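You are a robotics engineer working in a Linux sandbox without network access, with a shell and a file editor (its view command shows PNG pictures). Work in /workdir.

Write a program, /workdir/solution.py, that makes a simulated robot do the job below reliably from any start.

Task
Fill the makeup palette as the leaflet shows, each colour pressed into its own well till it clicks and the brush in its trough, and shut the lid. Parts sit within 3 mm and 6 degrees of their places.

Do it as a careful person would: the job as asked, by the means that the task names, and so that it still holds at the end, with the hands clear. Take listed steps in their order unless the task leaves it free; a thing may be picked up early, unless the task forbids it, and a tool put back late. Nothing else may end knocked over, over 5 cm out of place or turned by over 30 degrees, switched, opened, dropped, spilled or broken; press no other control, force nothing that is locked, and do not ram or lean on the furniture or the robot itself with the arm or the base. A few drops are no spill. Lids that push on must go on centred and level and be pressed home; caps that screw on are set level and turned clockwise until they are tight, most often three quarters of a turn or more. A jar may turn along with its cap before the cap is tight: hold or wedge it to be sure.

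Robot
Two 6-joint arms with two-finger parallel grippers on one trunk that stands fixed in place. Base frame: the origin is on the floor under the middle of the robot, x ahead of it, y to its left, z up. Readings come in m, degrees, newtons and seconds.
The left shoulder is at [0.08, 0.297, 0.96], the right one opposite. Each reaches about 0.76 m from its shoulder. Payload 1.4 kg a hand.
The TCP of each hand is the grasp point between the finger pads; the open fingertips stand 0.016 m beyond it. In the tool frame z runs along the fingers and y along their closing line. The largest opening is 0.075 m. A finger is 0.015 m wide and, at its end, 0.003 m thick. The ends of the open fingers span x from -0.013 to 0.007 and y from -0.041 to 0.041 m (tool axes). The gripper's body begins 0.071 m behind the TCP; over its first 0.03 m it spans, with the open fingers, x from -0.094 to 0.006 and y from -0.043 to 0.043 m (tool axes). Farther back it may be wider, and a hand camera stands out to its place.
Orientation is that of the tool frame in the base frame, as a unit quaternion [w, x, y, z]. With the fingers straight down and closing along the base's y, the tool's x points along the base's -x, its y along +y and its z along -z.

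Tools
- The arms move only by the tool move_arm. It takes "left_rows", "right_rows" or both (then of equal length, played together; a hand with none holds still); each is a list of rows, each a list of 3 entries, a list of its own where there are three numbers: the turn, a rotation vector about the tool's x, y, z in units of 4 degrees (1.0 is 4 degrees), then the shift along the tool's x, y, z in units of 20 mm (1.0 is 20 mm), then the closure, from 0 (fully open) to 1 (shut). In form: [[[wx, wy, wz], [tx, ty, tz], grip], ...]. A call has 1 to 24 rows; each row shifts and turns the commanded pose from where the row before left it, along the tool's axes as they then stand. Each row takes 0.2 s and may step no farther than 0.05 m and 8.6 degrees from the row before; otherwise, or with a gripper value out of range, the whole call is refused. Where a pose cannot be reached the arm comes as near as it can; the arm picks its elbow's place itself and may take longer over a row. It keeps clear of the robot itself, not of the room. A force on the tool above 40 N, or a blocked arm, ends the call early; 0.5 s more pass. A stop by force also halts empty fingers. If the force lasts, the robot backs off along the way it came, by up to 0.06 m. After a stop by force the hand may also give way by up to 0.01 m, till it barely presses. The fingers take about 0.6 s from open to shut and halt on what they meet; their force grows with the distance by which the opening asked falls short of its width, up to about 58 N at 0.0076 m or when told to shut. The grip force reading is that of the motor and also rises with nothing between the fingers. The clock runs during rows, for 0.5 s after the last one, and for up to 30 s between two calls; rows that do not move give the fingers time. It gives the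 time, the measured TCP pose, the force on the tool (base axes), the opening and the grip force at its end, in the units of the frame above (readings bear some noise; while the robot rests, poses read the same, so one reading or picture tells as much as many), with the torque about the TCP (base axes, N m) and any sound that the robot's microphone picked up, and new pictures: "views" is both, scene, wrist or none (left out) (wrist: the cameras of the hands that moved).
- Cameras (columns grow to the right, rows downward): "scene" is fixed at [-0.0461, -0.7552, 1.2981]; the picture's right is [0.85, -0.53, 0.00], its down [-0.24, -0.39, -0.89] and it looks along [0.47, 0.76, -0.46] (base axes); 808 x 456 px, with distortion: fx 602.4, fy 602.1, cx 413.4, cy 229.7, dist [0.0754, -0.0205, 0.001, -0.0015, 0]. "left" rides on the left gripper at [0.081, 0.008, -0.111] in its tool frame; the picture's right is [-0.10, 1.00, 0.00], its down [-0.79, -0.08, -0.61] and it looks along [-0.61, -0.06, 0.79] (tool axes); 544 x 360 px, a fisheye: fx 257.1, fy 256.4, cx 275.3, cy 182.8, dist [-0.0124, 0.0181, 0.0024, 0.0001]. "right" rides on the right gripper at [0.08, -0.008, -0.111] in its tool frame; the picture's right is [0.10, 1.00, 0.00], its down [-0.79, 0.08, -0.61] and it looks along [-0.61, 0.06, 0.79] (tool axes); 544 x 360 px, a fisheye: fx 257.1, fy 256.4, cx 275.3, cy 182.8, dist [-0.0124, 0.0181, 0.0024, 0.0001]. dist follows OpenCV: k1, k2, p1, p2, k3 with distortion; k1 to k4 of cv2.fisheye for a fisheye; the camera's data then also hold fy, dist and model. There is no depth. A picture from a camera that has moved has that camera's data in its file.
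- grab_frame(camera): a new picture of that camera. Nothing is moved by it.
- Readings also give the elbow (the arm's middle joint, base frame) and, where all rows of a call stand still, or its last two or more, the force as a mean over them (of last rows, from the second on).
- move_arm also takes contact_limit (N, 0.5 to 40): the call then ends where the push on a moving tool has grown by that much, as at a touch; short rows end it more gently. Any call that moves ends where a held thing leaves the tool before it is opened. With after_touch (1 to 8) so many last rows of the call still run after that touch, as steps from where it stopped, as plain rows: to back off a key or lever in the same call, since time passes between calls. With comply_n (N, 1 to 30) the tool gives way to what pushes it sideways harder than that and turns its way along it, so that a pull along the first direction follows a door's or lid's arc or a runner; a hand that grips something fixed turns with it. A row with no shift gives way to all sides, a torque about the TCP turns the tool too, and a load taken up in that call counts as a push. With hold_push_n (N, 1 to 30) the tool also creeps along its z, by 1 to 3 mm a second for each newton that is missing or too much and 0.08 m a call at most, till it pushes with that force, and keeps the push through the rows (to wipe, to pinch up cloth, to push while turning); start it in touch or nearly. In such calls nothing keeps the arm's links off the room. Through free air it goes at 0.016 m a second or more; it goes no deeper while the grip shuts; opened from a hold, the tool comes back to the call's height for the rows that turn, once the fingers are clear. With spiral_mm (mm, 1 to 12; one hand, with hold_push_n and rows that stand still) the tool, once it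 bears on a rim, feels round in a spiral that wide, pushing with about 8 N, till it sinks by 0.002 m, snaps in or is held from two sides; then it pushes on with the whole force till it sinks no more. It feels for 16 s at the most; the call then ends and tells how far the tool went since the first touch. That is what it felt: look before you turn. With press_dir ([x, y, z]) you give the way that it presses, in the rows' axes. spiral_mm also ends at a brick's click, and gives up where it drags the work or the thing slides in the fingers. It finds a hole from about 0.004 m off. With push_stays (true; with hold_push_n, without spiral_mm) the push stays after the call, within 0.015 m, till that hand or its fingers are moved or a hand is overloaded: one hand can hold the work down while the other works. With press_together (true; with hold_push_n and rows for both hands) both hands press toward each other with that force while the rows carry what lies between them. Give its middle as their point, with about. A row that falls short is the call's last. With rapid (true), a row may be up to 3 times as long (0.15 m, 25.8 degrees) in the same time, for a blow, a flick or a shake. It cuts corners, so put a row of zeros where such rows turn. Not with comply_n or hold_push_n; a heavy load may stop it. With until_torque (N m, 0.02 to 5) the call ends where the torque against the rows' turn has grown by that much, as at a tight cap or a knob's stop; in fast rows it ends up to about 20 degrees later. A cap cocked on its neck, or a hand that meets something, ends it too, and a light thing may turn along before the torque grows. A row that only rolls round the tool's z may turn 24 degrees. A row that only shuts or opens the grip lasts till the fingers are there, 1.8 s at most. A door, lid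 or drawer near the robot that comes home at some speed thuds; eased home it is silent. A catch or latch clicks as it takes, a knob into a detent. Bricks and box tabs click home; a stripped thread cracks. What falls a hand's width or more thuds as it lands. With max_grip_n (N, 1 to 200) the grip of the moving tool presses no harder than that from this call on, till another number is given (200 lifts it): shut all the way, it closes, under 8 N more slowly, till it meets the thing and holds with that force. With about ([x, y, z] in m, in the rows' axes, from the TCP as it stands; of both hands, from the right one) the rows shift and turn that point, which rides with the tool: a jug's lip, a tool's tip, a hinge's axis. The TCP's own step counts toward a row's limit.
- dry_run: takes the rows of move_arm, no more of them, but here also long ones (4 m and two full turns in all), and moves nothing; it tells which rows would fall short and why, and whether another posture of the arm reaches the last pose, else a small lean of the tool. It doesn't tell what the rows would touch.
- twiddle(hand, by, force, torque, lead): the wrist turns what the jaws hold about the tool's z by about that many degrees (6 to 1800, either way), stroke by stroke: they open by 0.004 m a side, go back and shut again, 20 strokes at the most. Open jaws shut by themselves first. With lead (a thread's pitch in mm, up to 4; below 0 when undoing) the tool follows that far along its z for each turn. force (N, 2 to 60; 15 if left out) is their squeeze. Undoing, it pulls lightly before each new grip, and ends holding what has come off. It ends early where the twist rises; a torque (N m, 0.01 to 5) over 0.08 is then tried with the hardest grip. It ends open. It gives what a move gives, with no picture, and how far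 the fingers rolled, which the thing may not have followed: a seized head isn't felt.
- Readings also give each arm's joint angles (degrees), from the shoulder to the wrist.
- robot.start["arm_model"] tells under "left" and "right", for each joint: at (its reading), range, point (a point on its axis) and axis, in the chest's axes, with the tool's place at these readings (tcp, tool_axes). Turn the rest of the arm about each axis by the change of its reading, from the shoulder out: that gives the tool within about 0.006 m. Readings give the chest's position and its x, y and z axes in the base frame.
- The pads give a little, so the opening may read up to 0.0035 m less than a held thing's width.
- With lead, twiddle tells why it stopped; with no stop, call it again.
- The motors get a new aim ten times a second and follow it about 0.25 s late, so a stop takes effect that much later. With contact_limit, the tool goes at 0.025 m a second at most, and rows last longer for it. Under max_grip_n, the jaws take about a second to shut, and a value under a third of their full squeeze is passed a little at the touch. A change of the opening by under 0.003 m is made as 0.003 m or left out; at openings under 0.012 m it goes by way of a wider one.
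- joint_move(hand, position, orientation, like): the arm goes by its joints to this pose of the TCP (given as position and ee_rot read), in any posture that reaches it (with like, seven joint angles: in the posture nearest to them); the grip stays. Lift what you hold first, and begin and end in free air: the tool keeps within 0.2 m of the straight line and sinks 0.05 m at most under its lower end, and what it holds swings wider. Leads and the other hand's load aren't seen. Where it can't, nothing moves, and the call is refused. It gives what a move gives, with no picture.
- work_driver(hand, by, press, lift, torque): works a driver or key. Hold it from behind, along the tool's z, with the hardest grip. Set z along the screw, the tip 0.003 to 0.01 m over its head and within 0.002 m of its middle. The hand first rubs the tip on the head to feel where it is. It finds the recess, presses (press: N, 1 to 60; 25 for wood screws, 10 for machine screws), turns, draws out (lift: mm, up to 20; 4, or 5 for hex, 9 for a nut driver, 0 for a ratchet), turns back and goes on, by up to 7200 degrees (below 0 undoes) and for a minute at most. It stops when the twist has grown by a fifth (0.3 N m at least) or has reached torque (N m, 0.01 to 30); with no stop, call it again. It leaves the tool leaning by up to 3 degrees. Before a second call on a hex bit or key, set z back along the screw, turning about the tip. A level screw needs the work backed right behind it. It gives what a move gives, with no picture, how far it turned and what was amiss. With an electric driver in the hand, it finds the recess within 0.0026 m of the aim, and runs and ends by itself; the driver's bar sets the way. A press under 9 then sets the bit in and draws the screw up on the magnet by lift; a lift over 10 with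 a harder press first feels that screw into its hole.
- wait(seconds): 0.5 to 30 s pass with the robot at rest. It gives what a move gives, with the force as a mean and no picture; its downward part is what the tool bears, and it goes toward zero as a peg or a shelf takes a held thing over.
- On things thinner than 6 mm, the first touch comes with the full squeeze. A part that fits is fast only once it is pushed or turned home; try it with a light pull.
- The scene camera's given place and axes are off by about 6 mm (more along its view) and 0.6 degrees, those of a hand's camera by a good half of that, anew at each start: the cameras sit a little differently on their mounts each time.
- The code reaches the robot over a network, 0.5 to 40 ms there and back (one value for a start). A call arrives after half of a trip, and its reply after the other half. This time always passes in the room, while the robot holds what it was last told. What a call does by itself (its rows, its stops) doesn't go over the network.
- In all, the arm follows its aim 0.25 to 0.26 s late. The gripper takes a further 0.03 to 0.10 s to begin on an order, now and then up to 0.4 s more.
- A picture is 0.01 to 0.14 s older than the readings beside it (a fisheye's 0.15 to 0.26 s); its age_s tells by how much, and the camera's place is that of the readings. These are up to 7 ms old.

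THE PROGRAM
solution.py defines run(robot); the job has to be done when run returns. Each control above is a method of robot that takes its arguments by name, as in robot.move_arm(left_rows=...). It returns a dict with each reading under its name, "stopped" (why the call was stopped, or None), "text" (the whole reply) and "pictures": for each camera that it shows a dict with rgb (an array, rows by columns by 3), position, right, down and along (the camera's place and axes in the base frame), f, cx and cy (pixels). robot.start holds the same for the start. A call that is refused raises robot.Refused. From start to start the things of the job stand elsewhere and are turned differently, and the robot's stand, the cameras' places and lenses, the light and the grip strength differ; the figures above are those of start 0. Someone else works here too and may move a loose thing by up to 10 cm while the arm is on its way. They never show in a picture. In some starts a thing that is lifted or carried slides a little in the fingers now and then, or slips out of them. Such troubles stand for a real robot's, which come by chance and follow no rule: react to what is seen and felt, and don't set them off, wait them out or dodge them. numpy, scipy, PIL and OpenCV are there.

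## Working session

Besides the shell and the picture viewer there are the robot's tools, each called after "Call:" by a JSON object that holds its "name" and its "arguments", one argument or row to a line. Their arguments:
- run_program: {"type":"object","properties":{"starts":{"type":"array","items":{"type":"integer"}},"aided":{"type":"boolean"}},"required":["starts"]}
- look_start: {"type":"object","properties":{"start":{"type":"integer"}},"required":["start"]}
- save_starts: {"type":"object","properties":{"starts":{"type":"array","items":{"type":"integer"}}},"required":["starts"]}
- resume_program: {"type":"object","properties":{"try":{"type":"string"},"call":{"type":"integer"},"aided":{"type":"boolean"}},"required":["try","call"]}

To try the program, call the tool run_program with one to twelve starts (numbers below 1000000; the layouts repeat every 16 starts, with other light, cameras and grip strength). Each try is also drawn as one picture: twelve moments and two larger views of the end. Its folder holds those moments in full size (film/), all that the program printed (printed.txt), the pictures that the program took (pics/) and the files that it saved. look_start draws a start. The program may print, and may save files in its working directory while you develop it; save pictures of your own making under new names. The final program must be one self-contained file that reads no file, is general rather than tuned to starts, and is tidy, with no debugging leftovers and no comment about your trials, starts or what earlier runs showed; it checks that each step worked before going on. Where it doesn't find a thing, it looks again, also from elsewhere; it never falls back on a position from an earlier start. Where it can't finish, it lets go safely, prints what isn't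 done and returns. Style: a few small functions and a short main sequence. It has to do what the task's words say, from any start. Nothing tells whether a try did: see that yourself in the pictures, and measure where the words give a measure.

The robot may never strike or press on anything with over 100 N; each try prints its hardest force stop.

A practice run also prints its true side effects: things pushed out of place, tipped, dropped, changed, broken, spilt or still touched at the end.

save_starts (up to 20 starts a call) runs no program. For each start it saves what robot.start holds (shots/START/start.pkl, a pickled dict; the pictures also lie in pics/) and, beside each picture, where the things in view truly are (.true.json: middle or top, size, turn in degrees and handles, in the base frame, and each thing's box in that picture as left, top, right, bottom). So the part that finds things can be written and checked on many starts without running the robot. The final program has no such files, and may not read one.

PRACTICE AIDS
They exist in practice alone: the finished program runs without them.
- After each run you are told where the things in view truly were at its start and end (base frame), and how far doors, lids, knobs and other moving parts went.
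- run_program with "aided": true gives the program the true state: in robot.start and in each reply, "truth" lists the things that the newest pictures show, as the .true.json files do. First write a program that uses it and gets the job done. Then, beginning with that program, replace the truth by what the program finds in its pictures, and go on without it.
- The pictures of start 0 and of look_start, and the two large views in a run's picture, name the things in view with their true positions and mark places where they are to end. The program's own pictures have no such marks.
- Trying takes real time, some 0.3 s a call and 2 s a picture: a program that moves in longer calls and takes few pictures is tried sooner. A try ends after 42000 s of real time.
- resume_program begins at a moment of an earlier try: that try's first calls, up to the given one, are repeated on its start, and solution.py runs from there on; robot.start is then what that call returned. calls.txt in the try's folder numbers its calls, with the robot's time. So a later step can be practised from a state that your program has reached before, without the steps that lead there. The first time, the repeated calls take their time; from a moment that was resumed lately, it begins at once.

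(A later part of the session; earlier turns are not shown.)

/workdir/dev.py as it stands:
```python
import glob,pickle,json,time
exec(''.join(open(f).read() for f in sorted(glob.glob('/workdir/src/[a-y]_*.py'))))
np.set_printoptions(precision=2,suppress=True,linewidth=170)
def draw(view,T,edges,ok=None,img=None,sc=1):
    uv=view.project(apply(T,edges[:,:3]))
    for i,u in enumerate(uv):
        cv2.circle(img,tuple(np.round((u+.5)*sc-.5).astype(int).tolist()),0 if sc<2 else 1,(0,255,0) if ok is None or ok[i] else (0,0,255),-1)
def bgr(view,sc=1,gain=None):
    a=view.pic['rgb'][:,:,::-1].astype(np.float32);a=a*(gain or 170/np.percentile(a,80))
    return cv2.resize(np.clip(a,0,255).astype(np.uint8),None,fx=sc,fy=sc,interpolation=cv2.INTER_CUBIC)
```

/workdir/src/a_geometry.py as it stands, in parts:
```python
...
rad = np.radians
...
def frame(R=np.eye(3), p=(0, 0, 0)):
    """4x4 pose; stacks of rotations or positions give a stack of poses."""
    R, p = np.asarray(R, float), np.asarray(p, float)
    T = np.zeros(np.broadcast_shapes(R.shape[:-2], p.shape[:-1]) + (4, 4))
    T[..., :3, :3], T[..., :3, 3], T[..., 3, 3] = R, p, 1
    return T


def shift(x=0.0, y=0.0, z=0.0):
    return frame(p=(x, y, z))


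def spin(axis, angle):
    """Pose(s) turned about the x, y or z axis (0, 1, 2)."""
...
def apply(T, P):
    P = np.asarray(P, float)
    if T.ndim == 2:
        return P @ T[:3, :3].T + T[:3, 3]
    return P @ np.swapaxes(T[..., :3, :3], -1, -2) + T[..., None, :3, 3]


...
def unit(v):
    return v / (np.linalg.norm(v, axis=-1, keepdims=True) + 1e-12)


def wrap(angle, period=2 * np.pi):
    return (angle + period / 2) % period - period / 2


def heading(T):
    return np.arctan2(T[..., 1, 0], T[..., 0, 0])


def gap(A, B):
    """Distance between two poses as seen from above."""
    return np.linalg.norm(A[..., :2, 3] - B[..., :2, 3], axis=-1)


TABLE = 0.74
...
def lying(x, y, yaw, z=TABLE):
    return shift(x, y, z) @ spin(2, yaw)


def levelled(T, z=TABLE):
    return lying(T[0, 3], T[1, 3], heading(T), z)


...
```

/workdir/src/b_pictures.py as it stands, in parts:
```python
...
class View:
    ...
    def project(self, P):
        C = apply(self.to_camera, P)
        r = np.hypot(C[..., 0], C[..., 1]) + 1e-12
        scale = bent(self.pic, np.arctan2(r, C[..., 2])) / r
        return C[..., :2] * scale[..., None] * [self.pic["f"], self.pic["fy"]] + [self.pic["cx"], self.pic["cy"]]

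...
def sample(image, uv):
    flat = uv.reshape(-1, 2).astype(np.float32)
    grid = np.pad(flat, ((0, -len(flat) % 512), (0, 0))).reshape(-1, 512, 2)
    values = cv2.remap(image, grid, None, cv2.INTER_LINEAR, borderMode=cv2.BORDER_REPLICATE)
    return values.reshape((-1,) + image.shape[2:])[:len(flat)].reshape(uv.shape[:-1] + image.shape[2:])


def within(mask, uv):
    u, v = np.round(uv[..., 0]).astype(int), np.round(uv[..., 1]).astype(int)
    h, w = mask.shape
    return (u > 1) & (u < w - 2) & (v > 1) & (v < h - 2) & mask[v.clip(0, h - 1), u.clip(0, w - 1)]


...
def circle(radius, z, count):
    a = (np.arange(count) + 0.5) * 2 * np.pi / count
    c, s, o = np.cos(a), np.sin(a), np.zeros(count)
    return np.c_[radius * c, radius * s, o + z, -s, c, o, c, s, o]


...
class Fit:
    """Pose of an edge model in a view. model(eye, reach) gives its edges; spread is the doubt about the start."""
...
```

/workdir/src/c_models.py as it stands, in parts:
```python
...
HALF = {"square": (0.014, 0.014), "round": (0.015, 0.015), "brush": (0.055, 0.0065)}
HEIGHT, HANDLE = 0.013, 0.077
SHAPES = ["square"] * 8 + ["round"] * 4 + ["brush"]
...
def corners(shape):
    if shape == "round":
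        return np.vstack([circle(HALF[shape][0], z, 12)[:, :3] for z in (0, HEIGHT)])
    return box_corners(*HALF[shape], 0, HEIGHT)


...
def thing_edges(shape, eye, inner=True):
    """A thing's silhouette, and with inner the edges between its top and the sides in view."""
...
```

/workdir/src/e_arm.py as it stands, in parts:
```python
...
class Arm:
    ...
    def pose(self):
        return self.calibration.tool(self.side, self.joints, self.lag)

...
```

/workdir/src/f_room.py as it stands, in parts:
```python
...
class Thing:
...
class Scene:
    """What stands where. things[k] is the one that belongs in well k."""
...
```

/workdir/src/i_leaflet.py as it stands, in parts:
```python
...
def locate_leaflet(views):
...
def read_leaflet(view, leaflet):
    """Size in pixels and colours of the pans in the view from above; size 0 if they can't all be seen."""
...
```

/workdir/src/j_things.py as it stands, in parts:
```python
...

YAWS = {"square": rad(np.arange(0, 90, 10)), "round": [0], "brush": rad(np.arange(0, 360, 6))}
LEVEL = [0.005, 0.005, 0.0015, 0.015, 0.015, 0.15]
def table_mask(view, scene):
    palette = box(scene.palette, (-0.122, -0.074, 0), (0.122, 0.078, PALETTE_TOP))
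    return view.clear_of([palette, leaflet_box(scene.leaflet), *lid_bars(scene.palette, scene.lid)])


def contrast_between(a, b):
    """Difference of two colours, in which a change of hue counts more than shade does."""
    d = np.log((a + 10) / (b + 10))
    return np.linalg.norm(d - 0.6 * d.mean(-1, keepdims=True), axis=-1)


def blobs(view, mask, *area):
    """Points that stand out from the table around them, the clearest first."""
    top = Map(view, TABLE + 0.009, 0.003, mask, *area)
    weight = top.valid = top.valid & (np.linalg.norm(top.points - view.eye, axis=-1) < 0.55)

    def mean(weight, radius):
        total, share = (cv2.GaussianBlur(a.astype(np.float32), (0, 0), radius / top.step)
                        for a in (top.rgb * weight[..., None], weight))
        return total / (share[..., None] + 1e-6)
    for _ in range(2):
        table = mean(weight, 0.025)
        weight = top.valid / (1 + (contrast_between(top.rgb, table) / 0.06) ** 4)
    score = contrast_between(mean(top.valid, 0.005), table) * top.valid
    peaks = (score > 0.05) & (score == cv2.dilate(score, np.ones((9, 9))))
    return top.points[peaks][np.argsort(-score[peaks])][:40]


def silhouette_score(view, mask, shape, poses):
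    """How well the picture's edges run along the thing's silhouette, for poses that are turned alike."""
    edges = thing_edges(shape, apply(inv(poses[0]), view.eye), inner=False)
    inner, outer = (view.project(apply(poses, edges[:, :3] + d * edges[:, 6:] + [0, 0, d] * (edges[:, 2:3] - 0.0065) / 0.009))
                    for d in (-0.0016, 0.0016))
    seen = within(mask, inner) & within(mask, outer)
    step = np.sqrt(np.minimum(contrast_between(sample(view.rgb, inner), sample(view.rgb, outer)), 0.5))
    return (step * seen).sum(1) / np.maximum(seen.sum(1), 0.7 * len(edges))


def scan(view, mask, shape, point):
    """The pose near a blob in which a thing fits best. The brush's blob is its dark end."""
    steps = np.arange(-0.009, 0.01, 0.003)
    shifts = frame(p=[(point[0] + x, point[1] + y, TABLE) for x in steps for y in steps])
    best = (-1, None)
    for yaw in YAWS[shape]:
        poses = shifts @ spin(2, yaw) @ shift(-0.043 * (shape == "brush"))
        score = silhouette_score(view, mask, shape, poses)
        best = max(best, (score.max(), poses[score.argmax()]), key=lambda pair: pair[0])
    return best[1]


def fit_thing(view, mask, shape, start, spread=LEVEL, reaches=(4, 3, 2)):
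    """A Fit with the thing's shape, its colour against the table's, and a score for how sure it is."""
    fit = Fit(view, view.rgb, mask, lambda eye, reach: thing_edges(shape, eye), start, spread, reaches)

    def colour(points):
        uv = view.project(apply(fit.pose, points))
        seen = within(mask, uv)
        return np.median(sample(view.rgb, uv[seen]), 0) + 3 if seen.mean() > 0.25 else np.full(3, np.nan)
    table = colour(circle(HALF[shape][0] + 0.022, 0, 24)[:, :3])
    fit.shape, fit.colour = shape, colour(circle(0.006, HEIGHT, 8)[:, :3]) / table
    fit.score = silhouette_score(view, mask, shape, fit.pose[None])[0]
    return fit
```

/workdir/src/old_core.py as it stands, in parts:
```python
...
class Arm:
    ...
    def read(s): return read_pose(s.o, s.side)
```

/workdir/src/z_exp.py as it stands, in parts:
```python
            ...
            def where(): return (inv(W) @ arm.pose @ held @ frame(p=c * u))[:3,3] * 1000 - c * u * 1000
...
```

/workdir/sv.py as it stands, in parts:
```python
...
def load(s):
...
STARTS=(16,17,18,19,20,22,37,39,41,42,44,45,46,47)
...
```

```bash
cd /workdir; cat > t3.py <<'E'
from dev import *
O=pickle.load(open('/tmp/o16.pkl','rb'))+pickle.load(open('/tmp/o39.pkl','rb'))
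for sh in ('square','round','brush'):
    R=[o for o in O if o[3]==sh and o[6]>.6 and np.isfinite(o[7]).all()]
    tr=np.array([o[8]<.022 and o[9]==sh for o in R]);ws=np.array([o[8]<.022 and o[9]!=sh for o in R]);sc=np.array([o[4] for o in R]);q=np.array([o[5] for o in R])
    for nm,k in (('true',tr),('wrong shape',ws),('false',~tr&~ws)):
        print(sh,nm,k.sum(),'score',np.percentile(sc[k],[1,5,25,50,75,95,99]),'q',np.percentile(q[k],[1,5,25,50,75,95,99]))
# shape decision
import collections
B=collections.defaultdict(dict)
for o in O: B[(o[0],o[2])][o[3]]=o
rows=[(b['square'][9],b['square'][4]/b['round'][4],b['square'][5]-b['round'][5],b['square'][11]) for b in B.values() if b['square'][8]<.022 and b['square'][6]>.6 and b['square'][9]!='brush']
for sh in('square','round'):
    r=np.array([x[1:] for x in rows if x[0]==sh]);print(sh,np.percentile(r[:,0],[1,5,25,50,75,95,99]),np.percentile(r[:,1],[1,5,25,50,75,95,99]))
E
python3 t3.py
```

```text
square true 625 score [0.24 0.28 0.39 0.55 0.6  0.66 0.69] q [0.37 0.52 0.85 0.92 0.98 1.   1.  ]
square wrong shape 273 score [0.19 0.22 0.34 0.39 0.55 0.59 0.6 ] q [0.24 0.34 0.58 0.7  0.77 0.88 0.93]
square false 2469 score [0.09 0.1  0.16 0.21 0.26 0.34 0.39] q [0.   0.1  0.26 0.38 0.5  0.65 0.75]
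round true 232 score [0.17 0.32 0.42 0.47 0.65 0.69 0.7 ] q [0.26 0.47 0.89 0.94 0.97 1.   1.  ]
round wrong shape 654 score [0.19 0.23 0.36 0.53 0.57 0.63 0.65] q [0.27 0.41 0.59 0.7  0.81 0.94 0.96]
round false 2388 score [0.08 0.1  0.16 0.2  0.25 0.32 0.38] q [0.   0.06 0.23 0.35 0.45 0.59 0.66]
brush true 98 score [0.19 0.24 0.29 0.32 0.35 0.41 0.44] q [0.34 0.36 0.49 0.61 0.76 0.93 0.94]
brush wrong shape 235 score [0.18 0.2  0.23 0.27 0.3  0.34 0.36] q [0.14 0.19 0.27 0.33 0.39 0.49 0.57]
brush false 3693 score [0.1  0.15 0.21 0.25 0.29 0.36 0.42] q [0.11 0.19 0.28 0.38 0.51 0.71 0.83]
square [0.83 0.96 1.01 1.05 1.08 1.14 1.41] [-0.21 -0.05  0.08  0.16  0.26  0.4   0.49]
round [0.81 0.82 0.86 0.88 0.9  1.02 1.26] [-0.42 -0.36 -0.25 -0.19 -0.12  0.04  0.26]
```

```bash
cd /workdir; export OMP_NUM_THREADS=1 OPENBLAS_NUM_THREADS=1; python3 - <<'E'
s=open('src/j_things.py').read()
a=s.index('def scan(');b=s.index('def fit_thing')
s=s[:a]+'''def brush_score(view, mask, poses):
    """How well the picture shows a pale handle, a copper ferrule and a dark tip, for each pose."""
    def colours(points):
        uv = view.project(apply(poses, points))
        return np.where(within(mask, uv)[..., None], np.log(sample(view.rgb, uv) + 5), np.nan)
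    across = [(0, HEIGHT)] + [(y, z) for y in (-0.0095, 0.0095) for z in (0, HEIGHT)]
    handle = colours([(x, y, z) for x in np.linspace(-0.047, 0.014, 5) for y, z in across]).reshape(-1, 5, 5, 3)
    light = handle.mean(-1)
    ridge = np.nan_to_num(light[..., 0] - np.maximum(light[..., 1:3].min(-1), light[..., 3:].min(-1)))
    ferrule, tip, *beside = np.swapaxes(colours([(0.028, 0, 0.009), (0.044, 0, 0.008), (0.044, 0.019, 0.004),
                                                 (0.044, -0.019, 0.004), (0.076, 0, 0.004)]), 0, 1)
    dark = np.fmin.reduce(np.mean(beside, -1)) - tip.mean(-1)
    red = (ferrule - np.fmax.reduce(handle[:, :, 0], 1)) @ [1, 0, -1]
    parts = np.nan_to_num([ridge.clip(-0.2, 0.3).mean(1) * 3, dark.clip(0, 0.8), red.clip(0, 0.4) * 1.5])
    DEBUG[:] = [parts]
    return np.cbrt(parts.clip(0).prod(0))


def score_of(view, mask, shape, poses):
    return brush_score(view, mask, poses) if shape == "brush" else silhouette_score(view, mask, shape, poses)


def scan(view, mask, shape, point):
    """Score and pose with which a thing fits a blob best. The brush's blob is its dark end."""
    steps = np.arange(-0.009, 0.01, 0.003)
    shifts = frame(p=[(point[0] + x, point[1] + y, TABLE) for x in steps for y in steps])
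    poses = spin(2, YAWS[shape])[:, None] @ shift(-0.043 * (shape == "brush"))
    poses = (shifts @ poses).reshape(1 if shape == "brush" else len(poses), -1, 4, 4)
    scores = np.array([score_of(view, mask, shape, turned) for turned in poses])
    return scores.max(), poses.reshape(-1, 4, 4)[scores.argmax()]


'''+s[b:]
s=s.replace('fit.score = silhouette_score(view','fit.score = score_of(view').replace('rad(np.arange(0, 360, 6))','rad(np.arange(0, 360, 4))').replace('[0], "brush"','np.zeros(1), "brush"')
open('src/j_things.py','w').write(s)
E
cat > t2.py <<'E'
from sv import *
out=[]
for s in map(int,sys.argv[1:]):
    cal,V,TR=pickle.load(open(f'/tmp/sv{s}.pkl','rb'));t0=time.time()
    S=Scene(cal);S.leaflet=locate_leaflet(V)
    t=[t for t in TR if 'brush' in t['name']][0];r=[];F=[]
    for vi,v in enumerate(V):
        m=table_mask(v,S);best=[]
        for p in blobs(v,m):
            sc,T=scan(v,m,'brush',p)
            if sc<.2: continue
            f=fit_thing(v,m,'brush',T);d=f.pose[:2,3]-t['centre'][:2];e=np.degrees(wrap(heading(f.pose)-rad(t['yaw'])))
            if np.linalg.norm(d)<.025 and abs(e)<15: best.append((sc,'%.2f/%.2f/%.2f(%d,%d,%d)'%(sc,f.score,f.quality,*(d*1000),e)))
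            else: F.append((round(sc,2),round(f.score,2),round(f.quality,2)))
        if best: r.append(max(best)[1])
    print(s,*r,'| false',len(F),[tuple(map(float,x)) for x in sorted(F)[::-1][:3]],'%.0fs'%(time.time()-t0))
E
(python3 t2.py 16 17 18 19 20 22 37 & python3 t2.py 39 41 42 44 45 46 47; wait)
```

```text
16 0.52/0.50/0.92(2,-5,0) 0.56/0.56/0.82(4,-7,0) 0.54/0.52/0.77(4,-1,0) 0.49/0.48/0.77(3,-1,0) | false 47 [(0.63, 0.31, 0.32), (0.58, 0.54, 0.39), (0.53, 0.38, 0.2)] 8s
17 0.57/0.52/0.79(-1,-2,0) 0.58/0.29/0.83(0,13,0) 0.62/0.59/0.92(-3,-3,0) 0.43/0.45/0.45(3,5,4) 0.66/0.47/0.62(-1,12,0) | false 30 [(0.58, 0.45, 0.28), (0.54, 0.44, 0.41), (0.53, 0.38, 0.18)] 7s
18 0.49/0.40/0.73(1,-1,2) 0.55/0.52/0.97(-2,-7,0) 0.64/0.60/0.97(0,-6,0) 0.61/0.59/0.75(0,-2,0) | false 46 [(0.55, 0.43, 0.17), (0.54, 0.0, 0.34), (0.53, 0.3, 0.34)] 8s
19 0.60/0.00/0.92(4,-3,0) | false 37 [(0.56, 0.0, 0.2), (0.53, 0.0, 0.46), (0.5, 0.0, 0.14)] 8s
20 0.34/0.35/0.74(-6,-11,-1) 0.42/0.40/0.89(-8,-8,-1) 0.30/0.30/0.92(-12,-8,0) 0.28/0.00/0.82(-8,-10,-1) 0.34/0.34/0.73(-7,-7,0) | false 24 [(0.51, 0.38, 0.2), (0.51, 0.0, 0.49), (0.5, 0.38, 0.13)] 7s
22 0.53/0.51/0.92(8,-1,0) 0.61/0.59/0.94(2,1,0) 0.65/0.63/0.90(3,0,0) 0.56/0.46/0.69(2,2,0) 0.64/0.61/0.75(4,0,0) | false 36 [(0.55, 0.45, 0.18), (0.53, 0.51, 0.3), (0.51, 0.0, 0.23)] 7s
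37 0.54/0.52/0.86(2,-1,0) 0.61/0.61/0.76(3,-1,0) 0.60/0.55/0.42(-3,0,4) | false 50 [(0.56, 0.0, 0.42), (0.54, 0.55, 0.4), (0.53, 0.38, 0.37)] 9s
39 0.55/0.53/0.80(-6,-4,0) 0.64/0.65/0.69(-1,-5,-1) 0.56/0.00/0.71(-2,-1,-1) 0.58/0.44/0.79(-5,-1,-1) | false 35 [(0.61, 0.48, 0.44), (0.56, 0.46, 0.18), (0.5, 0.5, 0.14)] 10s
41 0.46/0.00/0.76(-7,-10,-2) 0.41/0.00/0.77(-7,-7,-2) 0.40/0.29/0.77(-9,-7,-2) | false 35 [(0.61, 0.0, 0.46), (0.51, 0.46, 0.18), (0.51, 0.19, 0.23)] 9s
42 0.39/0.00/0.93(12,7,1) | false 29 [(0.58, 0.52, 0.23), (0.56, 0.48, 0.23), (0.52, 0.5, 0.1)] 8s
44 0.65/0.63/0.90(10,-8,-1) 0.64/0.64/0.92(10,-6,0) 0.59/0.58/0.77(8,-5,-1) 0.39/0.21/0.67(-6,-9,-1) | false 41 [(0.59, 0.3, 0.44), (0.5, 0.5, 0.13), (0.49, 0.3, 0.24)] 9s
45 0.52/0.38/0.69(6,-1,0) 0.53/0.52/0.90(-2,1,0) 0.63/0.62/0.90(4,1,0) 0.67/0.66/0.89(4,1,0) 0.51/0.33/0.52(4,0,-14) 0.48/0.42/0.78(2,3,0) | false 46 [(0.61, 0.48, 0.38), (0.56, 0.33, 0.13), (0.56, 0.31, 0.53)] 9s
46 0.52/0.53/0.90(6,0,0) 0.39/0.24/0.57(5,18,0) 0.64/0.62/0.65(5,4,0) | false 42 [(0.48, 0.0, 0.28), (0.47, 0.44, 0.37), (0.47, 0.32, 0.14)] 9s
47 0.32/0.00/0.93(12,0,0) 0.42/0.40/0.87(10,0,0) 0.62/0.57/0.69(13,1,0) 0.60/0.30/0.59(19,-10,0) 0.62/0.59/0.65(12,0,0) 0.50/0.43/0.89(14,0,0) | false 39 [(0.58, 0.44, 0.17), (0.57, 0.43, 0.14), (0.57, 0.0, 0.21)] 9s
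```

```bash
cd /workdir; export OMP_NUM_THREADS=1 OPENBLAS_NUM_THREADS=1; python3 - <<'E'
s=open('src/j_things.py').read()
s=s.replace("    DEBUG[:] = [parts]\n","")
a=s.index('def fit_thing')
s=s[:a]+'''def fit_thing(view, mask, shape, start, spread=LEVEL, reaches=(4, 3, 2)):
    return Fit(view, view.rgb, mask, lambda eye, reach: thing_edges(shape, eye), start, spread, reaches)


def identify(view, mask, point):
    """The thing at a blob, with its colour against the table's and a weight for how well it is seen; or None."""
    def colour(points):
        uv = view.project(apply(fit.pose, points))
        seen = within(mask, uv)
        return 100 * np.median(sample(view.rgb, uv[seen]) + 3, 0) if seen.mean() > 0.25 else np.full(3, np.nan)
    best, found = 0.2, None
    for shape in HALF:
        score, pose = scan(view, mask, shape, point)
        if score > 0.24:
            fit = fit_thing(view, mask, shape, pose)
            merit = fit.quality * (score if shape == "brush" else score_of(view, mask, shape, fit.pose[None])[0])
            tone = 100 * colour(circle(0.006, HEIGHT, 8)[:, :3]) / colour(circle(HALF[shape][0] + 0.022, 0, 24)[:, :3])
            if merit > best and fit.quality > 0.62 and fit.seen.mean() > 0.6 and np.isfinite(tone).all():
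                best, found = merit, Thing(shape, levelled(fit.pose), tone)
                found.range = np.linalg.norm(view.eye - fit.pose[:3, 3])
                found.weight = (fit.quality - 0.55) * fit.seen.mean() ** 2 / max(found.range, 0.3) ** 2 / 4
    return found


def sightings(view, scene, *area):
    mask, found = table_mask(view, scene), []
    for point in blobs(view, mask, *area):
        if all(np.linalg.norm(point - thing.pose[:3, 3]) > 0.022 for thing in found):
            found += filter(None, [identify(view, mask, point)])
    return found


def merge(sighted):
    """One thing for each group of sightings at the same place, the surest first."""
    sighted, things = sorted(sighted, key=lambda thing: -thing.weight), []
    while sighted:
        group = [thing for thing in sighted if gap(thing.pose, sighted[0].pose) < 0.028]
        sighted = [thing for thing in sighted if thing not in group]
        shape = max(HALF, key=lambda shape: sum(thing.weight for thing in group if thing.shape == shape))
        group = [thing for thing in group if thing.shape == shape]
        weights = [thing.weight for thing in group]
        x, y = np.average([thing.pose[:2, 3] for thing in group], 0, weights)
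        things.append(Thing(shape, lying(x, y, heading(group[0].pose)), np.median([thing.colour for thing in group], 0)))
        things[-1].weight = sum(weights)
    return sorted(things, key=lambda thing: -thing.weight)


def assign(things, printed_colours):
    """The things in the order of their wells, or None if some are missing."""
    pans = [thing for thing in things if thing.shape != "brush" and thing.weight > 0.3]
    brushes = [thing for thing in things if thing.shape == "brush" and thing.weight > 0.3]
    if len(pans) < 12 or not brushes:
        return None
    seen = np.array([thing.colour for thing in pans])
    doubt = [[0.3 * (thing.shape != shape) + 0.1 / thing.weight for thing in pans] for shape in SHAPES[:12]]
    chosen = np.arange(12)
    for _ in range(4):
        wanted = (printed_colours - printed_colours.mean(0)) / printed_colours.std(0) * seen[chosen].std(0)
        wanted = np.maximum(wanted + seen[chosen].mean(0), 5)
        miss = contrast_between(wanted[:, None], seen)
        wells, chosen = linear_sum_assignment(miss + doubt)
    DEBUG[:] = miss[wells, chosen], np.sort(miss + doubt, 1)[:, 1] - (miss + doubt)[wells, chosen]
    if miss[wells, chosen].max() < 0.4:
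        return [Thing(shape, pans[i].pose, pans[i].colour) for shape, i in zip(SHAPES, chosen)] + brushes[:1]
'''
s=s.replace("return 100 * np.median","return np.median")
open('src/j_things.py','w').write(s)
E
cat > t2.py <<'E'
from sv import *
for s in map(int,sys.argv[1:]):
    cal,V,TR=pickle.load(open(f'/tmp/sv{s}.pkl','rb'));t0=time.time()
    S=Scene(cal);S.leaflet=locate_leaflet(V);pc=max((read_leaflet(v,S.leaflet) for v in V),key=lambda r:r[0])[1]
    sg=[sightings(v,S) for v in V];M=merge(sum(sg,[]));A=assign(M,pc)
    T=[t for t in TR if 'pan' in t['name'] or 'brush' in t['name']];C=np.array([t['centre'][:2] for t in T])
    d=[np.linalg.norm(C-m.pose[:2,3],axis=1).min() for m in M]
    print(s,*['%s%.1f%s'%(m.shape[0],m.weight,'' if e<.025 else 'X') for m,e in zip(M,d)],'maxerr %.0f'%(max(e for e in d if e<.025)*1000),A is not None,'miss %.2f margin %.2f'%(DEBUG[0].max(),DEBUG[1].min()) if A else '','%.0fs'%(time.time()-t0))
    pickle.dump((sg,M,A,pc),open(f'/tmp/th{s}.pkl','wb'))
E
(python3 t2.py 16 17 18 19 20 22 37 & python3 t2.py 39 41 42 44 45 46 47; wait)
cat > t3.py <<'E'
from sv import *
ims=[]
for s in STARTS:
    sg,M,A,pc=pickle.load(open(f'/tmp/th{s}.pkl','rb'))
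    c=np.array([t.colour for t in A]) if A else np.zeros((13,3));ims.append(cv2.resize(np.clip(c[None,:,::-1]*[1.3,1.55,1.65],0,255).astype(np.uint8),None,fx=30,fy=20,interpolation=0))
cv2.imwrite('v/a.png',np.vstack(ims))
E
python3 t3.py
```

```text
16 r3.0 s3.0 s2.5 r2.4 s2.2 s2.0 s2.0 r1.9 s1.9 r1.7 b1.1 s0.7 s0.6 s0.2X s0.2X s0.2X s0.2X s0.1X s0.1X maxerr 8 True miss 0.09 margin 0.21 11s
17 s4.2 s2.4 s2.1 s2.0 s1.7 r1.7 s1.6 r1.3 r1.2 b0.8 s0.4 r0.4 s0.1 maxerr 11 False  9s
18 r3.8 s2.9 r2.6 s2.5 s2.4 s2.1 r2.0 r2.0 s1.9 s1.6 s1.6 s1.3 b1.3 s0.4X r0.3X s0.2X s0.2X s0.2X s0.1X s0.1X s0.1X s0.1X maxerr 6 True miss 0.07 margin 0.20 10s
19 s3.6 s3.2 s2.3 s2.3 r2.2 r2.1 s2.0 r1.9 s1.5 r0.7 s0.6 s0.6 b0.5 r0.3X s0.1X maxerr 7 True miss 0.10 margin 0.14 10s
20 s2.5 s2.2 s2.1 s1.9 s1.7 r1.7 s1.6 r1.3 s1.2 r1.1 b1.0 r0.4 s0.4 maxerr 15 True miss 0.19 margin -0.01 9s
22 s2.6 s2.5 r2.1 s1.9 r1.8 s1.8 s1.7 b1.5 s1.4 s1.3 s1.3 r0.4 s0.4X r0.3 s0.2X s0.2X s0.2X maxerr 8 True miss 0.36 margin -0.12 11s
37 r4.6 s3.2 s2.9 r2.6 r2.6 s2.6 r2.5 s1.6 s1.3 s1.2 s1.2 s0.7 b0.6 s0.2X s0.2X s0.2X r0.1X s0.1X r0.1X r0.1X maxerr 5 True miss 0.15 margin 0.19 12s
39 r3.7 s3.4 s3.3 s2.9 s2.9 s2.8 s2.6 s1.8 r1.3 r1.1 b0.9 r0.7 s0.2 s0.2X s0.2X maxerr 7 False  13s
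41 s4.8 s3.0 s3.0 s2.9 s2.6 s2.3 s1.9 s1.7 r1.5 r1.0 r0.6 b0.5 s0.3X s0.1X s0.1X b0.1X maxerr 13 False  11s
42 s4.0 s3.1 s2.7 r2.5 s2.5 s2.3 s2.3 s1.8 r1.4 r0.8 r0.4 r0.3 s0.3X s0.1X r0.1X s0.0X maxerr 13 False  11s
44 r3.2 s3.2 s3.1 s2.1 s2.1 s2.1 s2.1 r1.6 r1.5 b1.2 s0.3X s0.3X s0.3 s0.2X s0.2X s0.1X s0.1X s0.1X s0.1X s0.0X maxerr 19 False  12s
45 s3.1 s3.0 r3.0 r2.2 s2.2 s2.1 r1.7 s1.6 s1.5 r1.4 b1.4 s1.2 s0.9 s0.1X s0.1X s0.1X s0.1X maxerr 8 True miss 0.17 margin 0.12 13s
46 s5.5 s4.0 s2.9 r2.8 s2.8 s2.4 s2.2 r2.1 r1.9 s1.7 s1.2 r1.2 b0.4 s0.2X s0.1X r0.1X s0.1X s0.1X s0.1X maxerr 10 True miss 0.15 margin 0.17 13s
47 s4.6 s3.4 r3.4 s3.2 s2.9 s2.5 r2.3 r1.7 s1.7 s1.4 b1.0 s0.9 r0.8 s0.3X s0.2X s0.2X s0.2X s0.2X s0.1X s0.1X s0.1X s0.1X s0.0X maxerr 14 True miss 0.13 margin 0.04 11s
```

View /workdir/v/a.png

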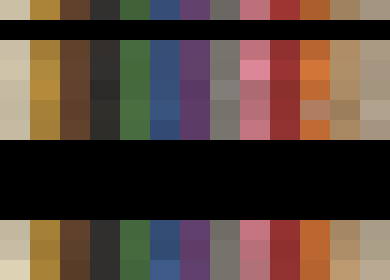

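```bash
cd /workdir; export OMP_NUM_THREADS=1 OPENBLAS_NUM_THREADS=1; cat > t3.py <<'E'
from sv import *
rows=[]
for s in (17,22,39,41,42,44,20):
    cal,V,TR=pickle.load(open(f'/tmp/sv{s}.pkl','rb'));sg,M,A,pc=pickle.load(open(f'/tmp/th{s}.pkl','rb'));S=Scene(cal);S.leaflet=locate_leaflet(V);MK=[table_mask(v,S) for v in V]
    for t in TR:
        if not('pan' in t['name'] or 'brush' in t['name']): continue
        w=sum(m.weight for m in M if np.linalg.norm(m.pose[:2,3]-t['centre'][:2])<.025)
        if w<.45:
            c=np.array(t['centre']);ims=[]
            for v,mk,g in sorted(zip(V,MK,sg),key=lambda a:np.linalg.norm(a[0].eye-c)):
                uv=v.project(c[None])
                if not within(v.open,uv)[0]: continue
                a=bgr(v);a[~mk&(cv2.dilate(mk.astype(np.uint8),np.ones((3,3)))>0)]=(0,255,0)
                a=cv2.resize(cv2.getRectSubPix(a,(50,50),tuple(map(float,uv[0]))),(100,100),interpolation=cv2.INTER_CUBIC)
                f=[x for x in g if np.linalg.norm(x.pose[:2,3]-c[:2])<.025]
                cv2.putText(a,'%.2f %s'%(np.linalg.norm(v.eye-c),'%s%.1f'%(f[0].shape[0],f[0].weight) if f else ''),(2,12),0,.4,(0,0,255));ims.append(a)
            im=np.hstack((ims+[np.zeros((100,100,3),np.uint8)]*6)[:6]);cv2.putText(im,'%d %s'%(s,t['centre'][:2]),(2,95),0,.45,(255,255,0));rows.append(im)
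if len(rows)%2: rows.append(rows[0]*0)
cv2.imwrite('v/a.png',np.vstack([np.hstack(rows[i:i+2]) for i in range(0,len(rows),2)]))
E
python3 t3.py
```

```text
(no output)
```

View /workdir/v/a.png

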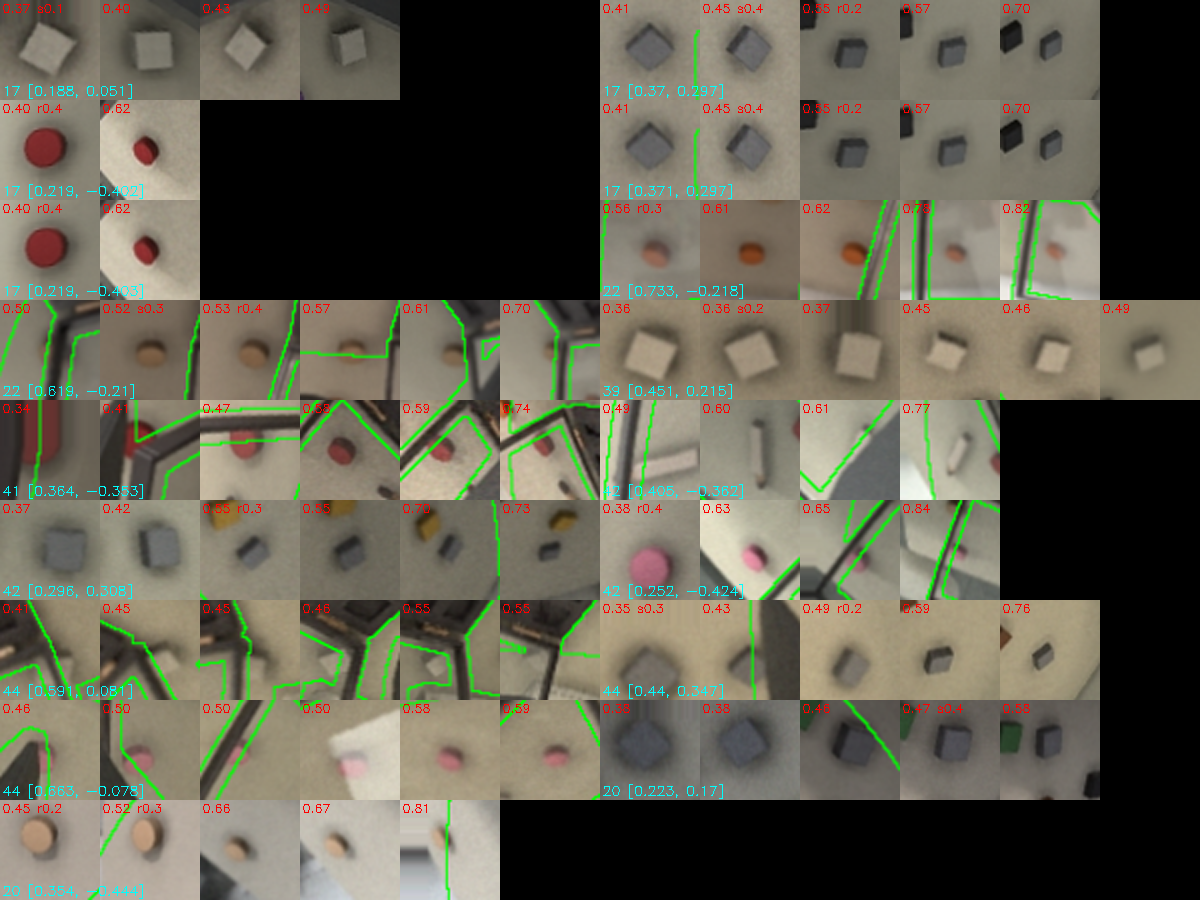

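```bash
cd /workdir; export OMP_NUM_THREADS=1 OPENBLAS_NUM_THREADS=1; cat > t3.py <<'E'
from sv import *
for s,c in ((17,(.188,.051)),(17,(.37,.297)),(39,(.451,.215)),(42,(.296,.308)),(44,(.44,.347)),(20,(.223,.17))):
    cal,V,TR=pickle.load(open(f'/tmp/sv{s}.pkl','rb'));S=Scene(cal);S.leaflet=locate_leaflet(V);c=np.r_[c,.749]
    for v in V:
        if within(v.open,v.project(c[None]))[0] and np.linalg.norm(v.eye-c)<.55:
            m=table_mask(v,S);B=blobs(v,m);d=np.linalg.norm(B-c,axis=1);r=[]
            for sh in('square','round'):
                sc,T=scan(v,m,sh,B[d.argmin()] if d.min()<.03 else c);f=fit_thing(v,m,sh,T);r.append('%s %.2f %.2f q%.2f'%(sh,sc,score_of(v,m,sh,f.pose[None])[0],f.quality))
            print(s,'rng %.2f'%np.linalg.norm(v.eye-c),'blob %d/%d d%.0f'%(d.argmin(),len(B),d.min()*1000),*r)
E
python3 t3.py
```

```text
17 rng 0.43 blob 16/39 d21 square 0.31 0.31 q0.40 round 0.28 0.30 q0.51
17 rng 0.37 blob 14/37 d21 square 0.28 0.34 q0.68 round 0.25 0.30 q0.59
17 rng 0.48 blob 12/37 d24 square 0.35 0.33 q0.40 round 0.33 0.34 q0.45
17 rng 0.39 blob 21/37 d20 square 0.28 0.31 q0.52 round 0.26 0.25 q0.38
17 rng 0.41 blob 14/39 d16 square 0.28 0.33 q0.56 round 0.28 0.34 q0.62
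17 rng 0.45 blob 10/37 d17 square 0.33 0.38 q0.90 round 0.33 0.35 q0.66
17 rng 0.55 blob 6/23 d12 square 0.32 0.36 q0.50 round 0.33 0.43 q0.83
39 rng 0.45 blob 12/40 d16 square 0.26 0.27 q0.37 round 0.26 0.27 q0.38
39 rng 0.35 blob 13/35 d17 square 0.32 0.35 q0.59 round 0.32 0.32 q0.38
39 rng 0.36 blob 13/40 d17 square 0.30 0.32 q0.67 round 0.29 0.37 q0.45
39 rng 0.36 blob 13/40 d15 square 0.26 0.26 q0.51 round 0.26 0.26 q0.41
39 rng 0.45 blob 15/40 d16 square 0.25 0.29 q0.52 round 0.22 0.24 q0.52
39 rng 0.49 blob 12/40 d17 square 0.23 0.26 q0.65 round 0.23 0.23 q0.51
42 rng 0.37 blob 20/35 d18 square 0.25 0.27 q0.60 round 0.24 0.25 q0.43
42 rng 0.42 blob 10/33 d7 square 0.27 0.29 q0.48 round 0.27 0.25 q0.54
42 rng 0.54 blob 5/38 d13 square 0.28 0.30 q0.60 round 0.29 0.30 q0.49
42 rng 0.54 blob 10/31 d9 square 0.32 0.37 q0.88 round 0.33 0.38 q0.96
44 rng 0.43 blob 18/40 d1 square 0.24 0.27 q0.49 round 0.24 0.27 q0.50
44 rng 0.34 blob 7/31 d16 square 0.32 0.32 q0.69 round 0.31 0.30 q0.53
44 rng 0.49 blob 12/40 d15 square 0.31 0.32 q0.60 round 0.33 0.35 q0.73
20 rng 0.38 blob 13/40 d18 square 0.28 0.28 q0.69 round 0.27 0.26 q0.61
20 rng 0.38 blob 12/40 d5 square 0.28 0.29 q0.55 round 0.27 0.28 q0.61
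20 rng 0.46 blob 5/27 d16 square 0.34 0.36 q0.52 round 0.33 0.36 q0.53
20 rng 0.47 blob 14/35 d16 square 0.29 0.38 q0.90 round 0.29 0.34 q0.72
```

```bash
cd /workdir; export OMP_NUM_THREADS=1 OPENBLAS_NUM_THREADS=1; python3 - <<'E'
s=open('src/j_things.py').read()
a=s.index('def blobs(');b=s.index('def silhouette_score')
s=s[:a]+'''def peaks(top, score, least, count):
    score = cv2.GaussianBlur(score.astype(np.float32), (0, 0), 0.8) * top.valid
    found = (score > least) & (score == cv2.dilate(score, np.ones((13, 13))))
    return top.points[found][np.argsort(-score[found])][:count]


def blobs(view, mask, *area):
    """Where pans may lie, ringed by edges and calm within; and where the brush's small dark tip may be."""
    top = Map(view, TABLE + 0.011, 0.002, mask, *area)
    top.valid &= np.linalg.norm(top.points - view.eye, axis=-1) < 0.68
    log = np.log(top.rgb + 10)
    light, slopes, ring = log.mean(2), np.gradient(log, axis=(0, 1)), 0
    for way in circle(1 / top.step, 0, 8)[:4, :2]:
        step = np.linalg.norm(np.tensordot(unit(way), slopes, 1), axis=-1).clip(0, 0.25) ** 0.5 * top.valid
        for side in (way, -way):
            calm, *rim = (np.roll(step, np.round(r * side).astype(int), (0, 1)) for r in (0.006, 0.013, 0.015, 0.017, 0.019))
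            ring += (np.max(rim, 0) - calm) / 8
    wide, narrow = (cv2.GaussianBlur(light, (0, 0), width / top.step) for width in (0.012, 0.003))
    return peaks(top, ring, 0.04, 25), peaks(top, wide - narrow, 0.08, 30)


'''+s[b:]
open('src/j_things.py','w').write(s)
E
cat > t3.py <<'E'
from sv import *
R=[];RB=[];t0=time.time();n=0
for s in STARTS:
    cal,V,TR=pickle.load(open(f'/tmp/sv{s}.pkl','rb'));S=Scene(cal);S.leaflet=locate_leaflet(V)
    for v in V:
        m=table_mask(v,S);B,D=blobs(v,m);n+=1
        for t in TR:
            if 'pan' in t['name'] or 'brush' in t['name']:
                T=lying(*t['centre'][:2],rad(t['yaw']));br='brush' in t['name']
                if within(m,v.project(apply(T,corners('brush' if br else 'square')))).all() and np.linalg.norm(v.eye-T[:3,3])<.66:
                    c=apply(T,(.044*br,0,.011));d=np.linalg.norm((D if br else B)-c,axis=1);(RB if br else R).append((d.min(),d.argmin(),np.linalg.norm(v.eye-c),s))
print((time.time()-t0)/n)
for R in(np.array(R),np.array(RB)): print(len(R),np.percentile(R[:,0],[50,75,90,95,98,99])*1000,np.percentile(R[R[:,0]<.018,1],[50,90,99,100]),(R[:,0]>.02).sum(),R[R[:,0]>.02][:,2:].ravel())
E
python3 t3.py
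```

```text
0.24638872893888558
831 [ 6.08  9.22 12.65 15.13 18.06 19.57] [ 3.  8. 14. 24.] 8 [ 0.65 39.    0.53 39.    0.6  39.    0.65 44.    0.59 44.    0.65 44.    0.63 46.    0.55 46.  ]
43 [ 7.56 11.47 13.01 15.3  16.32 16.4 ] [ 2.    7.8  23.74 25.  ] 0 []
```

```bash
cd /workdir; export OMP_NUM_THREADS=1 OPENBLAS_NUM_THREADS=1; python3 - <<'E'
s=open('src/j_things.py').read()
s=s.replace('def identify(view, mask, point):','def identify(view, mask, point, shapes):').replace('''    for shape in HALF:
        score''','''    for shape in shapes:
        score''')
s=s.replace('''    for point in blobs(view, mask, *area):
        if all(np.linalg.norm(point - thing.pose[:3, 3]) > 0.022 for thing in found):
            found += filter(None, [identify(view, mask, point)])
''','''    for points, shapes in zip(blobs(view, mask, *area), (("square", "round"), ("brush",))):
        for point in points:
            if all(np.linalg.norm(point - thing.pose[:3, 3]) > 0.028 for thing in found):
                found += filter(None, [identify(view, mask, point, shapes)])
''').replace('peaks(top, ring, 0.04, 25)','peaks(top, ring, 0.04, 20)')
open('src/j_things.py','w').write(s)
E
(python3 t2.py 16 17 18 19 20 22 37 & python3 t2.py 39 41 42 44 45 46 47; wait)
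```

```text
16 r3.2 r3.0 s3.0 s2.6 s2.5 s2.4 r2.1 r2.0 s2.0 s1.8 s1.4 b1.3 s1.2 r0.3X s0.2X s0.2X s0.1X r0.1X s0.1X maxerr 8 True miss 0.10 margin 0.21 7s
17 s4.2 s2.7 s2.1 s2.0 r1.9 s1.9 s1.8 s1.8 r1.7 s1.6 b1.1 r0.8 r0.7 maxerr 5 True miss 0.08 margin 0.12 7s
18 r3.9 s3.1 s3.0 r2.9 s2.6 s2.6 r2.3 s2.2 r1.9 s1.9 b1.7 s1.6 s1.5 s0.4X r0.3X s0.2X s0.2X s0.2X s0.1X s0.1X r0.1X maxerr 6 True miss 0.07 margin 0.20 7s
19 s3.5 s3.4 r2.6 s2.5 s2.4 s2.3 r2.2 r1.8 s1.5 r1.3 s0.9 b0.7 s0.6 r0.4X s0.2X b0.2X r0.1X maxerr 7 True miss 0.10 margin 0.17 7s
20 s2.6 s2.5 s2.2 s2.1 r1.9 s1.8 s1.8 s1.7 r1.6 r1.6 b1.3 s1.2 r1.0 s0.1X maxerr 16 True miss 0.14 margin 0.10 7s
22 s3.2 s2.5 s2.5 r2.3 s2.1 s2.0 s2.0 b2.0 r1.8 s1.5 s1.2 r0.8 r0.7 s0.3X s0.2X s0.2X s0.2X maxerr 8 True miss 0.08 margin 0.11 8s
37 r4.6 s3.2 s3.1 r3.1 s2.8 r2.7 r2.7 s2.5 s2.2 s1.5 s1.5 s1.0 b0.7 s0.4X b0.3X b0.3X s0.3X r0.2X b0.2X s0.2X s0.2X s0.2X s0.2X r0.2X s0.1X r0.1X r0.1X s0.1X s0.1X s0.1X maxerr 6 True miss 0.15 margin 0.19 9s
39 s3.9 s3.6 r3.6 s2.9 s2.9 s2.7 s2.7 s2.7 s2.3 r1.3 b1.2 r0.7 r0.6 s0.5X s0.3X s0.3X s0.2X s0.1X s0.1X maxerr 7 True miss 0.16 margin 0.12 9s
41 s4.8 s3.9 s3.5 r3.3 s3.1 s2.9 s2.9 s2.4 s2.1 r1.4 r1.3 b0.5 r0.4 s0.4X s0.2X s0.2X s0.1X r0.1X s0.1X s0.1X s0.1X maxerr 13 True miss 0.35 margin 0.00 9s
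42 s4.0 r3.2 s3.1 s2.9 s2.7 s2.7 s2.6 s2.0 r1.3 s1.0 r0.8 r0.5 s0.1X s0.1X s0.1X maxerr 13 False  9s
44 s3.7 r3.3 s3.2 s2.6 s2.5 s2.4 s2.2 r2.0 r1.7 b1.3 s1.0 s0.4X s0.3X r0.3 s0.2 r0.2X s0.2X r0.1X r0.1X s0.1X s0.1X maxerr 20 False  9s
45 r4.4 s3.4 s3.2 s2.6 r2.4 s2.2 s2.0 r1.9 s1.8 b1.6 s1.4 r1.4 s1.2 s0.3X s0.2X s0.2X s0.2X s0.2X s0.1X s0.1X s0.1X s0.1X s0.1X maxerr 8 True miss 0.17 margin 0.12 9s
46 s5.5 s4.0 s3.9 s3.5 r3.0 s2.8 s2.7 r2.4 s2.3 r1.6 s1.5 r1.3 b0.5 s0.4X s0.2X s0.1X s0.1X s0.1X s0.1X s0.1X maxerr 11 True miss 0.15 margin 0.18 9s
47 s4.6 s4.2 r3.5 r3.3 s3.2 s3.1 s2.8 s2.1 s2.0 r1.7 b1.3 s1.2 r1.0 s0.3X s0.2X s0.2X s0.2X s0.2X s0.2X s0.1X s0.1X s0.1X s0.1X maxerr 15 True miss 0.15 margin 0.00 9s
```

```bash
cd /workdir
ls runs/015_start16 runs/018_start17; grep -v '^ *$' runs/015_start16/printed.txt | cut -c1-220 | grep -n -i -A12 drag | head -40; echo; grep -v '^ *$' runs/018_start17/printed.txt | cut -c1-260 | tail -32
```

```text
runs/015_start16:
calls.txt
film
film.png
log.pkl
pics
printed.txt
solution.py

runs/018_start17:
calls.txt
film
film.png
log.pkl
pics
printed.txt
solution.py
9:dragged t 29.9 err [-0.9 20.8 -0.8  3.7 -0.4  0.6] F [4.04, 6.06, -2.1] 
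10-[ 0.47 -0.05] -80.84186847067312 [{'centre': [0.465, -0.022, 0.746], 'yaw': -80.0, 'tilt': 0, 'foot_top_z': [0.74, 0.752]}] [ 0.47 -0.02  0.74]
11- palette q 0.84 n 411 surprise 0.2 [-0.   0.1  0.2  0.   0.  -0. ]
12-[{'centre': [0.465, -0.022, 0.746], 'yaw': -80.0, 'tilt': 0, 'foot_top_z': [0.74, 0.752]}] [{'centre': [0.582, -0.001, 0.814], 'handles': [[0.618, 0.005, 0.881]], 'now': 118.0}]
13-[{'centre': [0.523, -0.289, 0.746], 'yaw': -85.0, 'tilt': 0, 'foot_top_z': [0.74, 0.753]}]
14- touch base 1.3 f 4.4 d 11 [ 1.3 -1.3 -6.2  0.2 -0.4 -0.2]
15-grip h 0.003935466140348676 0.012 [{'centre': [0.526, -0.289, 0.747], 'yaw': -85.0, 'tilt': 0, 'foot_top_z': [0.74, 0.753]}]
16- palette q 0.90 n 371 surprise 1.7 [-0.5  0.1 -0.5 -0.1  0.3  0.1]
17-[{'centre': [0.44, -0.118, 0.802], 'yaw': 9.0, 'tilt': 1, 'foot_top_z': [0.795, 0.809]}] [ 0.44 -0.12  0.79]
18- touch base 1.7 f 3.6 d 8 [-0.8  1.6 -6.1  0.   0.2 -0.1]
19-[{'centre': [0.469, -0.118, 0.759], 'yaw': 10.0, 'tilt': 1, 'foot_top_z': [0.752, 0.766]}]
20- touch base 2.7 f 4.7 d 2 [ 0.7 -1.1  3.6  0.1  0.  -0.3]
21-[ 7.48 -0.91 -0.41]

lid 80 t 28.6 err [ 3.5 -1.   1.5 -0.3 -0.7 -0.4] F [1.7, -0.3, -0.3] 
[{'centre': [0.45, -0.085, 0.828], 'handles': [[0.434, -0.087, 0.903]], 'now': 77.5}] [{'centre': [0.382, -0.094, 0.746], 'yaw': -82.0, 'tilt': 0, 'foot_top_z': [0.74, 0.752]}]
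lid 65 t 29.9 err [ 2.1 -2.   1.7  0.3 -0.9 -0.1] F [4.9, 0.1, 0.6] 
[{'centre': [0.432, -0.087, 0.824], 'handles': [[0.399, -0.092, 0.893]], 'now': 63.7}] [{'centre': [0.382, -0.094, 0.746], 'yaw': -82.0, 'tilt': 0, 'foot_top_z': [0.74, 0.752]}]
lid 50 t 31.2 err [ 2.5  0.1  3.5 -0.  -0.2 -0.4] F [4.1, 0.2, -0.3] 
[{'centre': [0.416, -0.09, 0.817], 'handles': [[0.369, -0.096, 0.876]], 'now': 50.5}] [{'centre': [0.382, -0.094, 0.746], 'yaw': -82.0, 'tilt': 0, 'foot_top_z': [0.74, 0.752]}]
lid 35 t 32.6 err [ 0.5  1.   2.8  0.1 -0.3  0.1] F [4.1, 1.3, 0.3] 
[{'centre': [0.4, -0.092, 0.803], 'handles': [[0.339, -0.1, 0.847]], 'now': 34.9}] [{'centre': [0.382, -0.094, 0.746], 'yaw': -82.0, 'tilt': 0, 'foot_top_z': [0.74, 0.752]}]
lid 20 t 33.9 err [-2.2  0.1 -0.2 -0.1  0.3  0.1] F [1.7, -0.5, 2.9] 
[{'centre': [0.388, -0.093, 0.785], 'handles': [[0.317, -0.103, 0.809]], 'now': 18.1}] [{'centre': [0.382, -0.094, 0.746], 'yaw': -82.0, 'tilt': 0, 'foot_top_z': [0.74, 0.752]}]
lid 5 t 35.0 err [-1.9  2.3 -0.4 -0.2  0.2  0.3] F [2.8, -0.7, 0.8] 
[{'centre': [0.384, -0.094, 0.772], 'handles': [[0.309, -0.105, 0.784]], 'now': 8.2}] [{'centre': [0.382, -0.094, 0.746], 'yaw': -82.0, 'tilt': 0, 'foot_top_z': [0.74, 0.752]}]
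[{'centre': [0.383, -0.094, 0.772], 'handles': [[0.309, -0.105, 0.783]], 'now': 7.8}]
0.001 0.7660021789888594
[{'centre': [0.381, -0.094, 0.762], 'handles': [[0.306, -0.105, 0.762]], 'now': -0.0}]
Traceback (most recent call last):
  File "solution.py", line 959, in run
    try: go(robot)
         ~~^^^^^^^
  File "solution.py", line 977, in go
    arm.follow([G] * 2, [-(f - 2) * UP, -f * UP], views="wrist"); say(arm, "press", G); print(T_(arm, "palette lid"), apply(arm.pose, arm.fingertips)[:, 2].min())
    ~~~~~~~~~~^^^^^^^^^^^^^^^^^^^^^^^^^^^^^^^^^^^^^^^^^^^^^^^^^^
  File "solution.py", line 519, in follow
    self.play(path, **options)
    ~~~~~~~~~^^^^^^^^^^^^^^^^^
  File "solution.py", line 508, in play
    raise Trouble(cut)
<run_path>.Trouble: right hand out of reach, approached as far as the arm can
```

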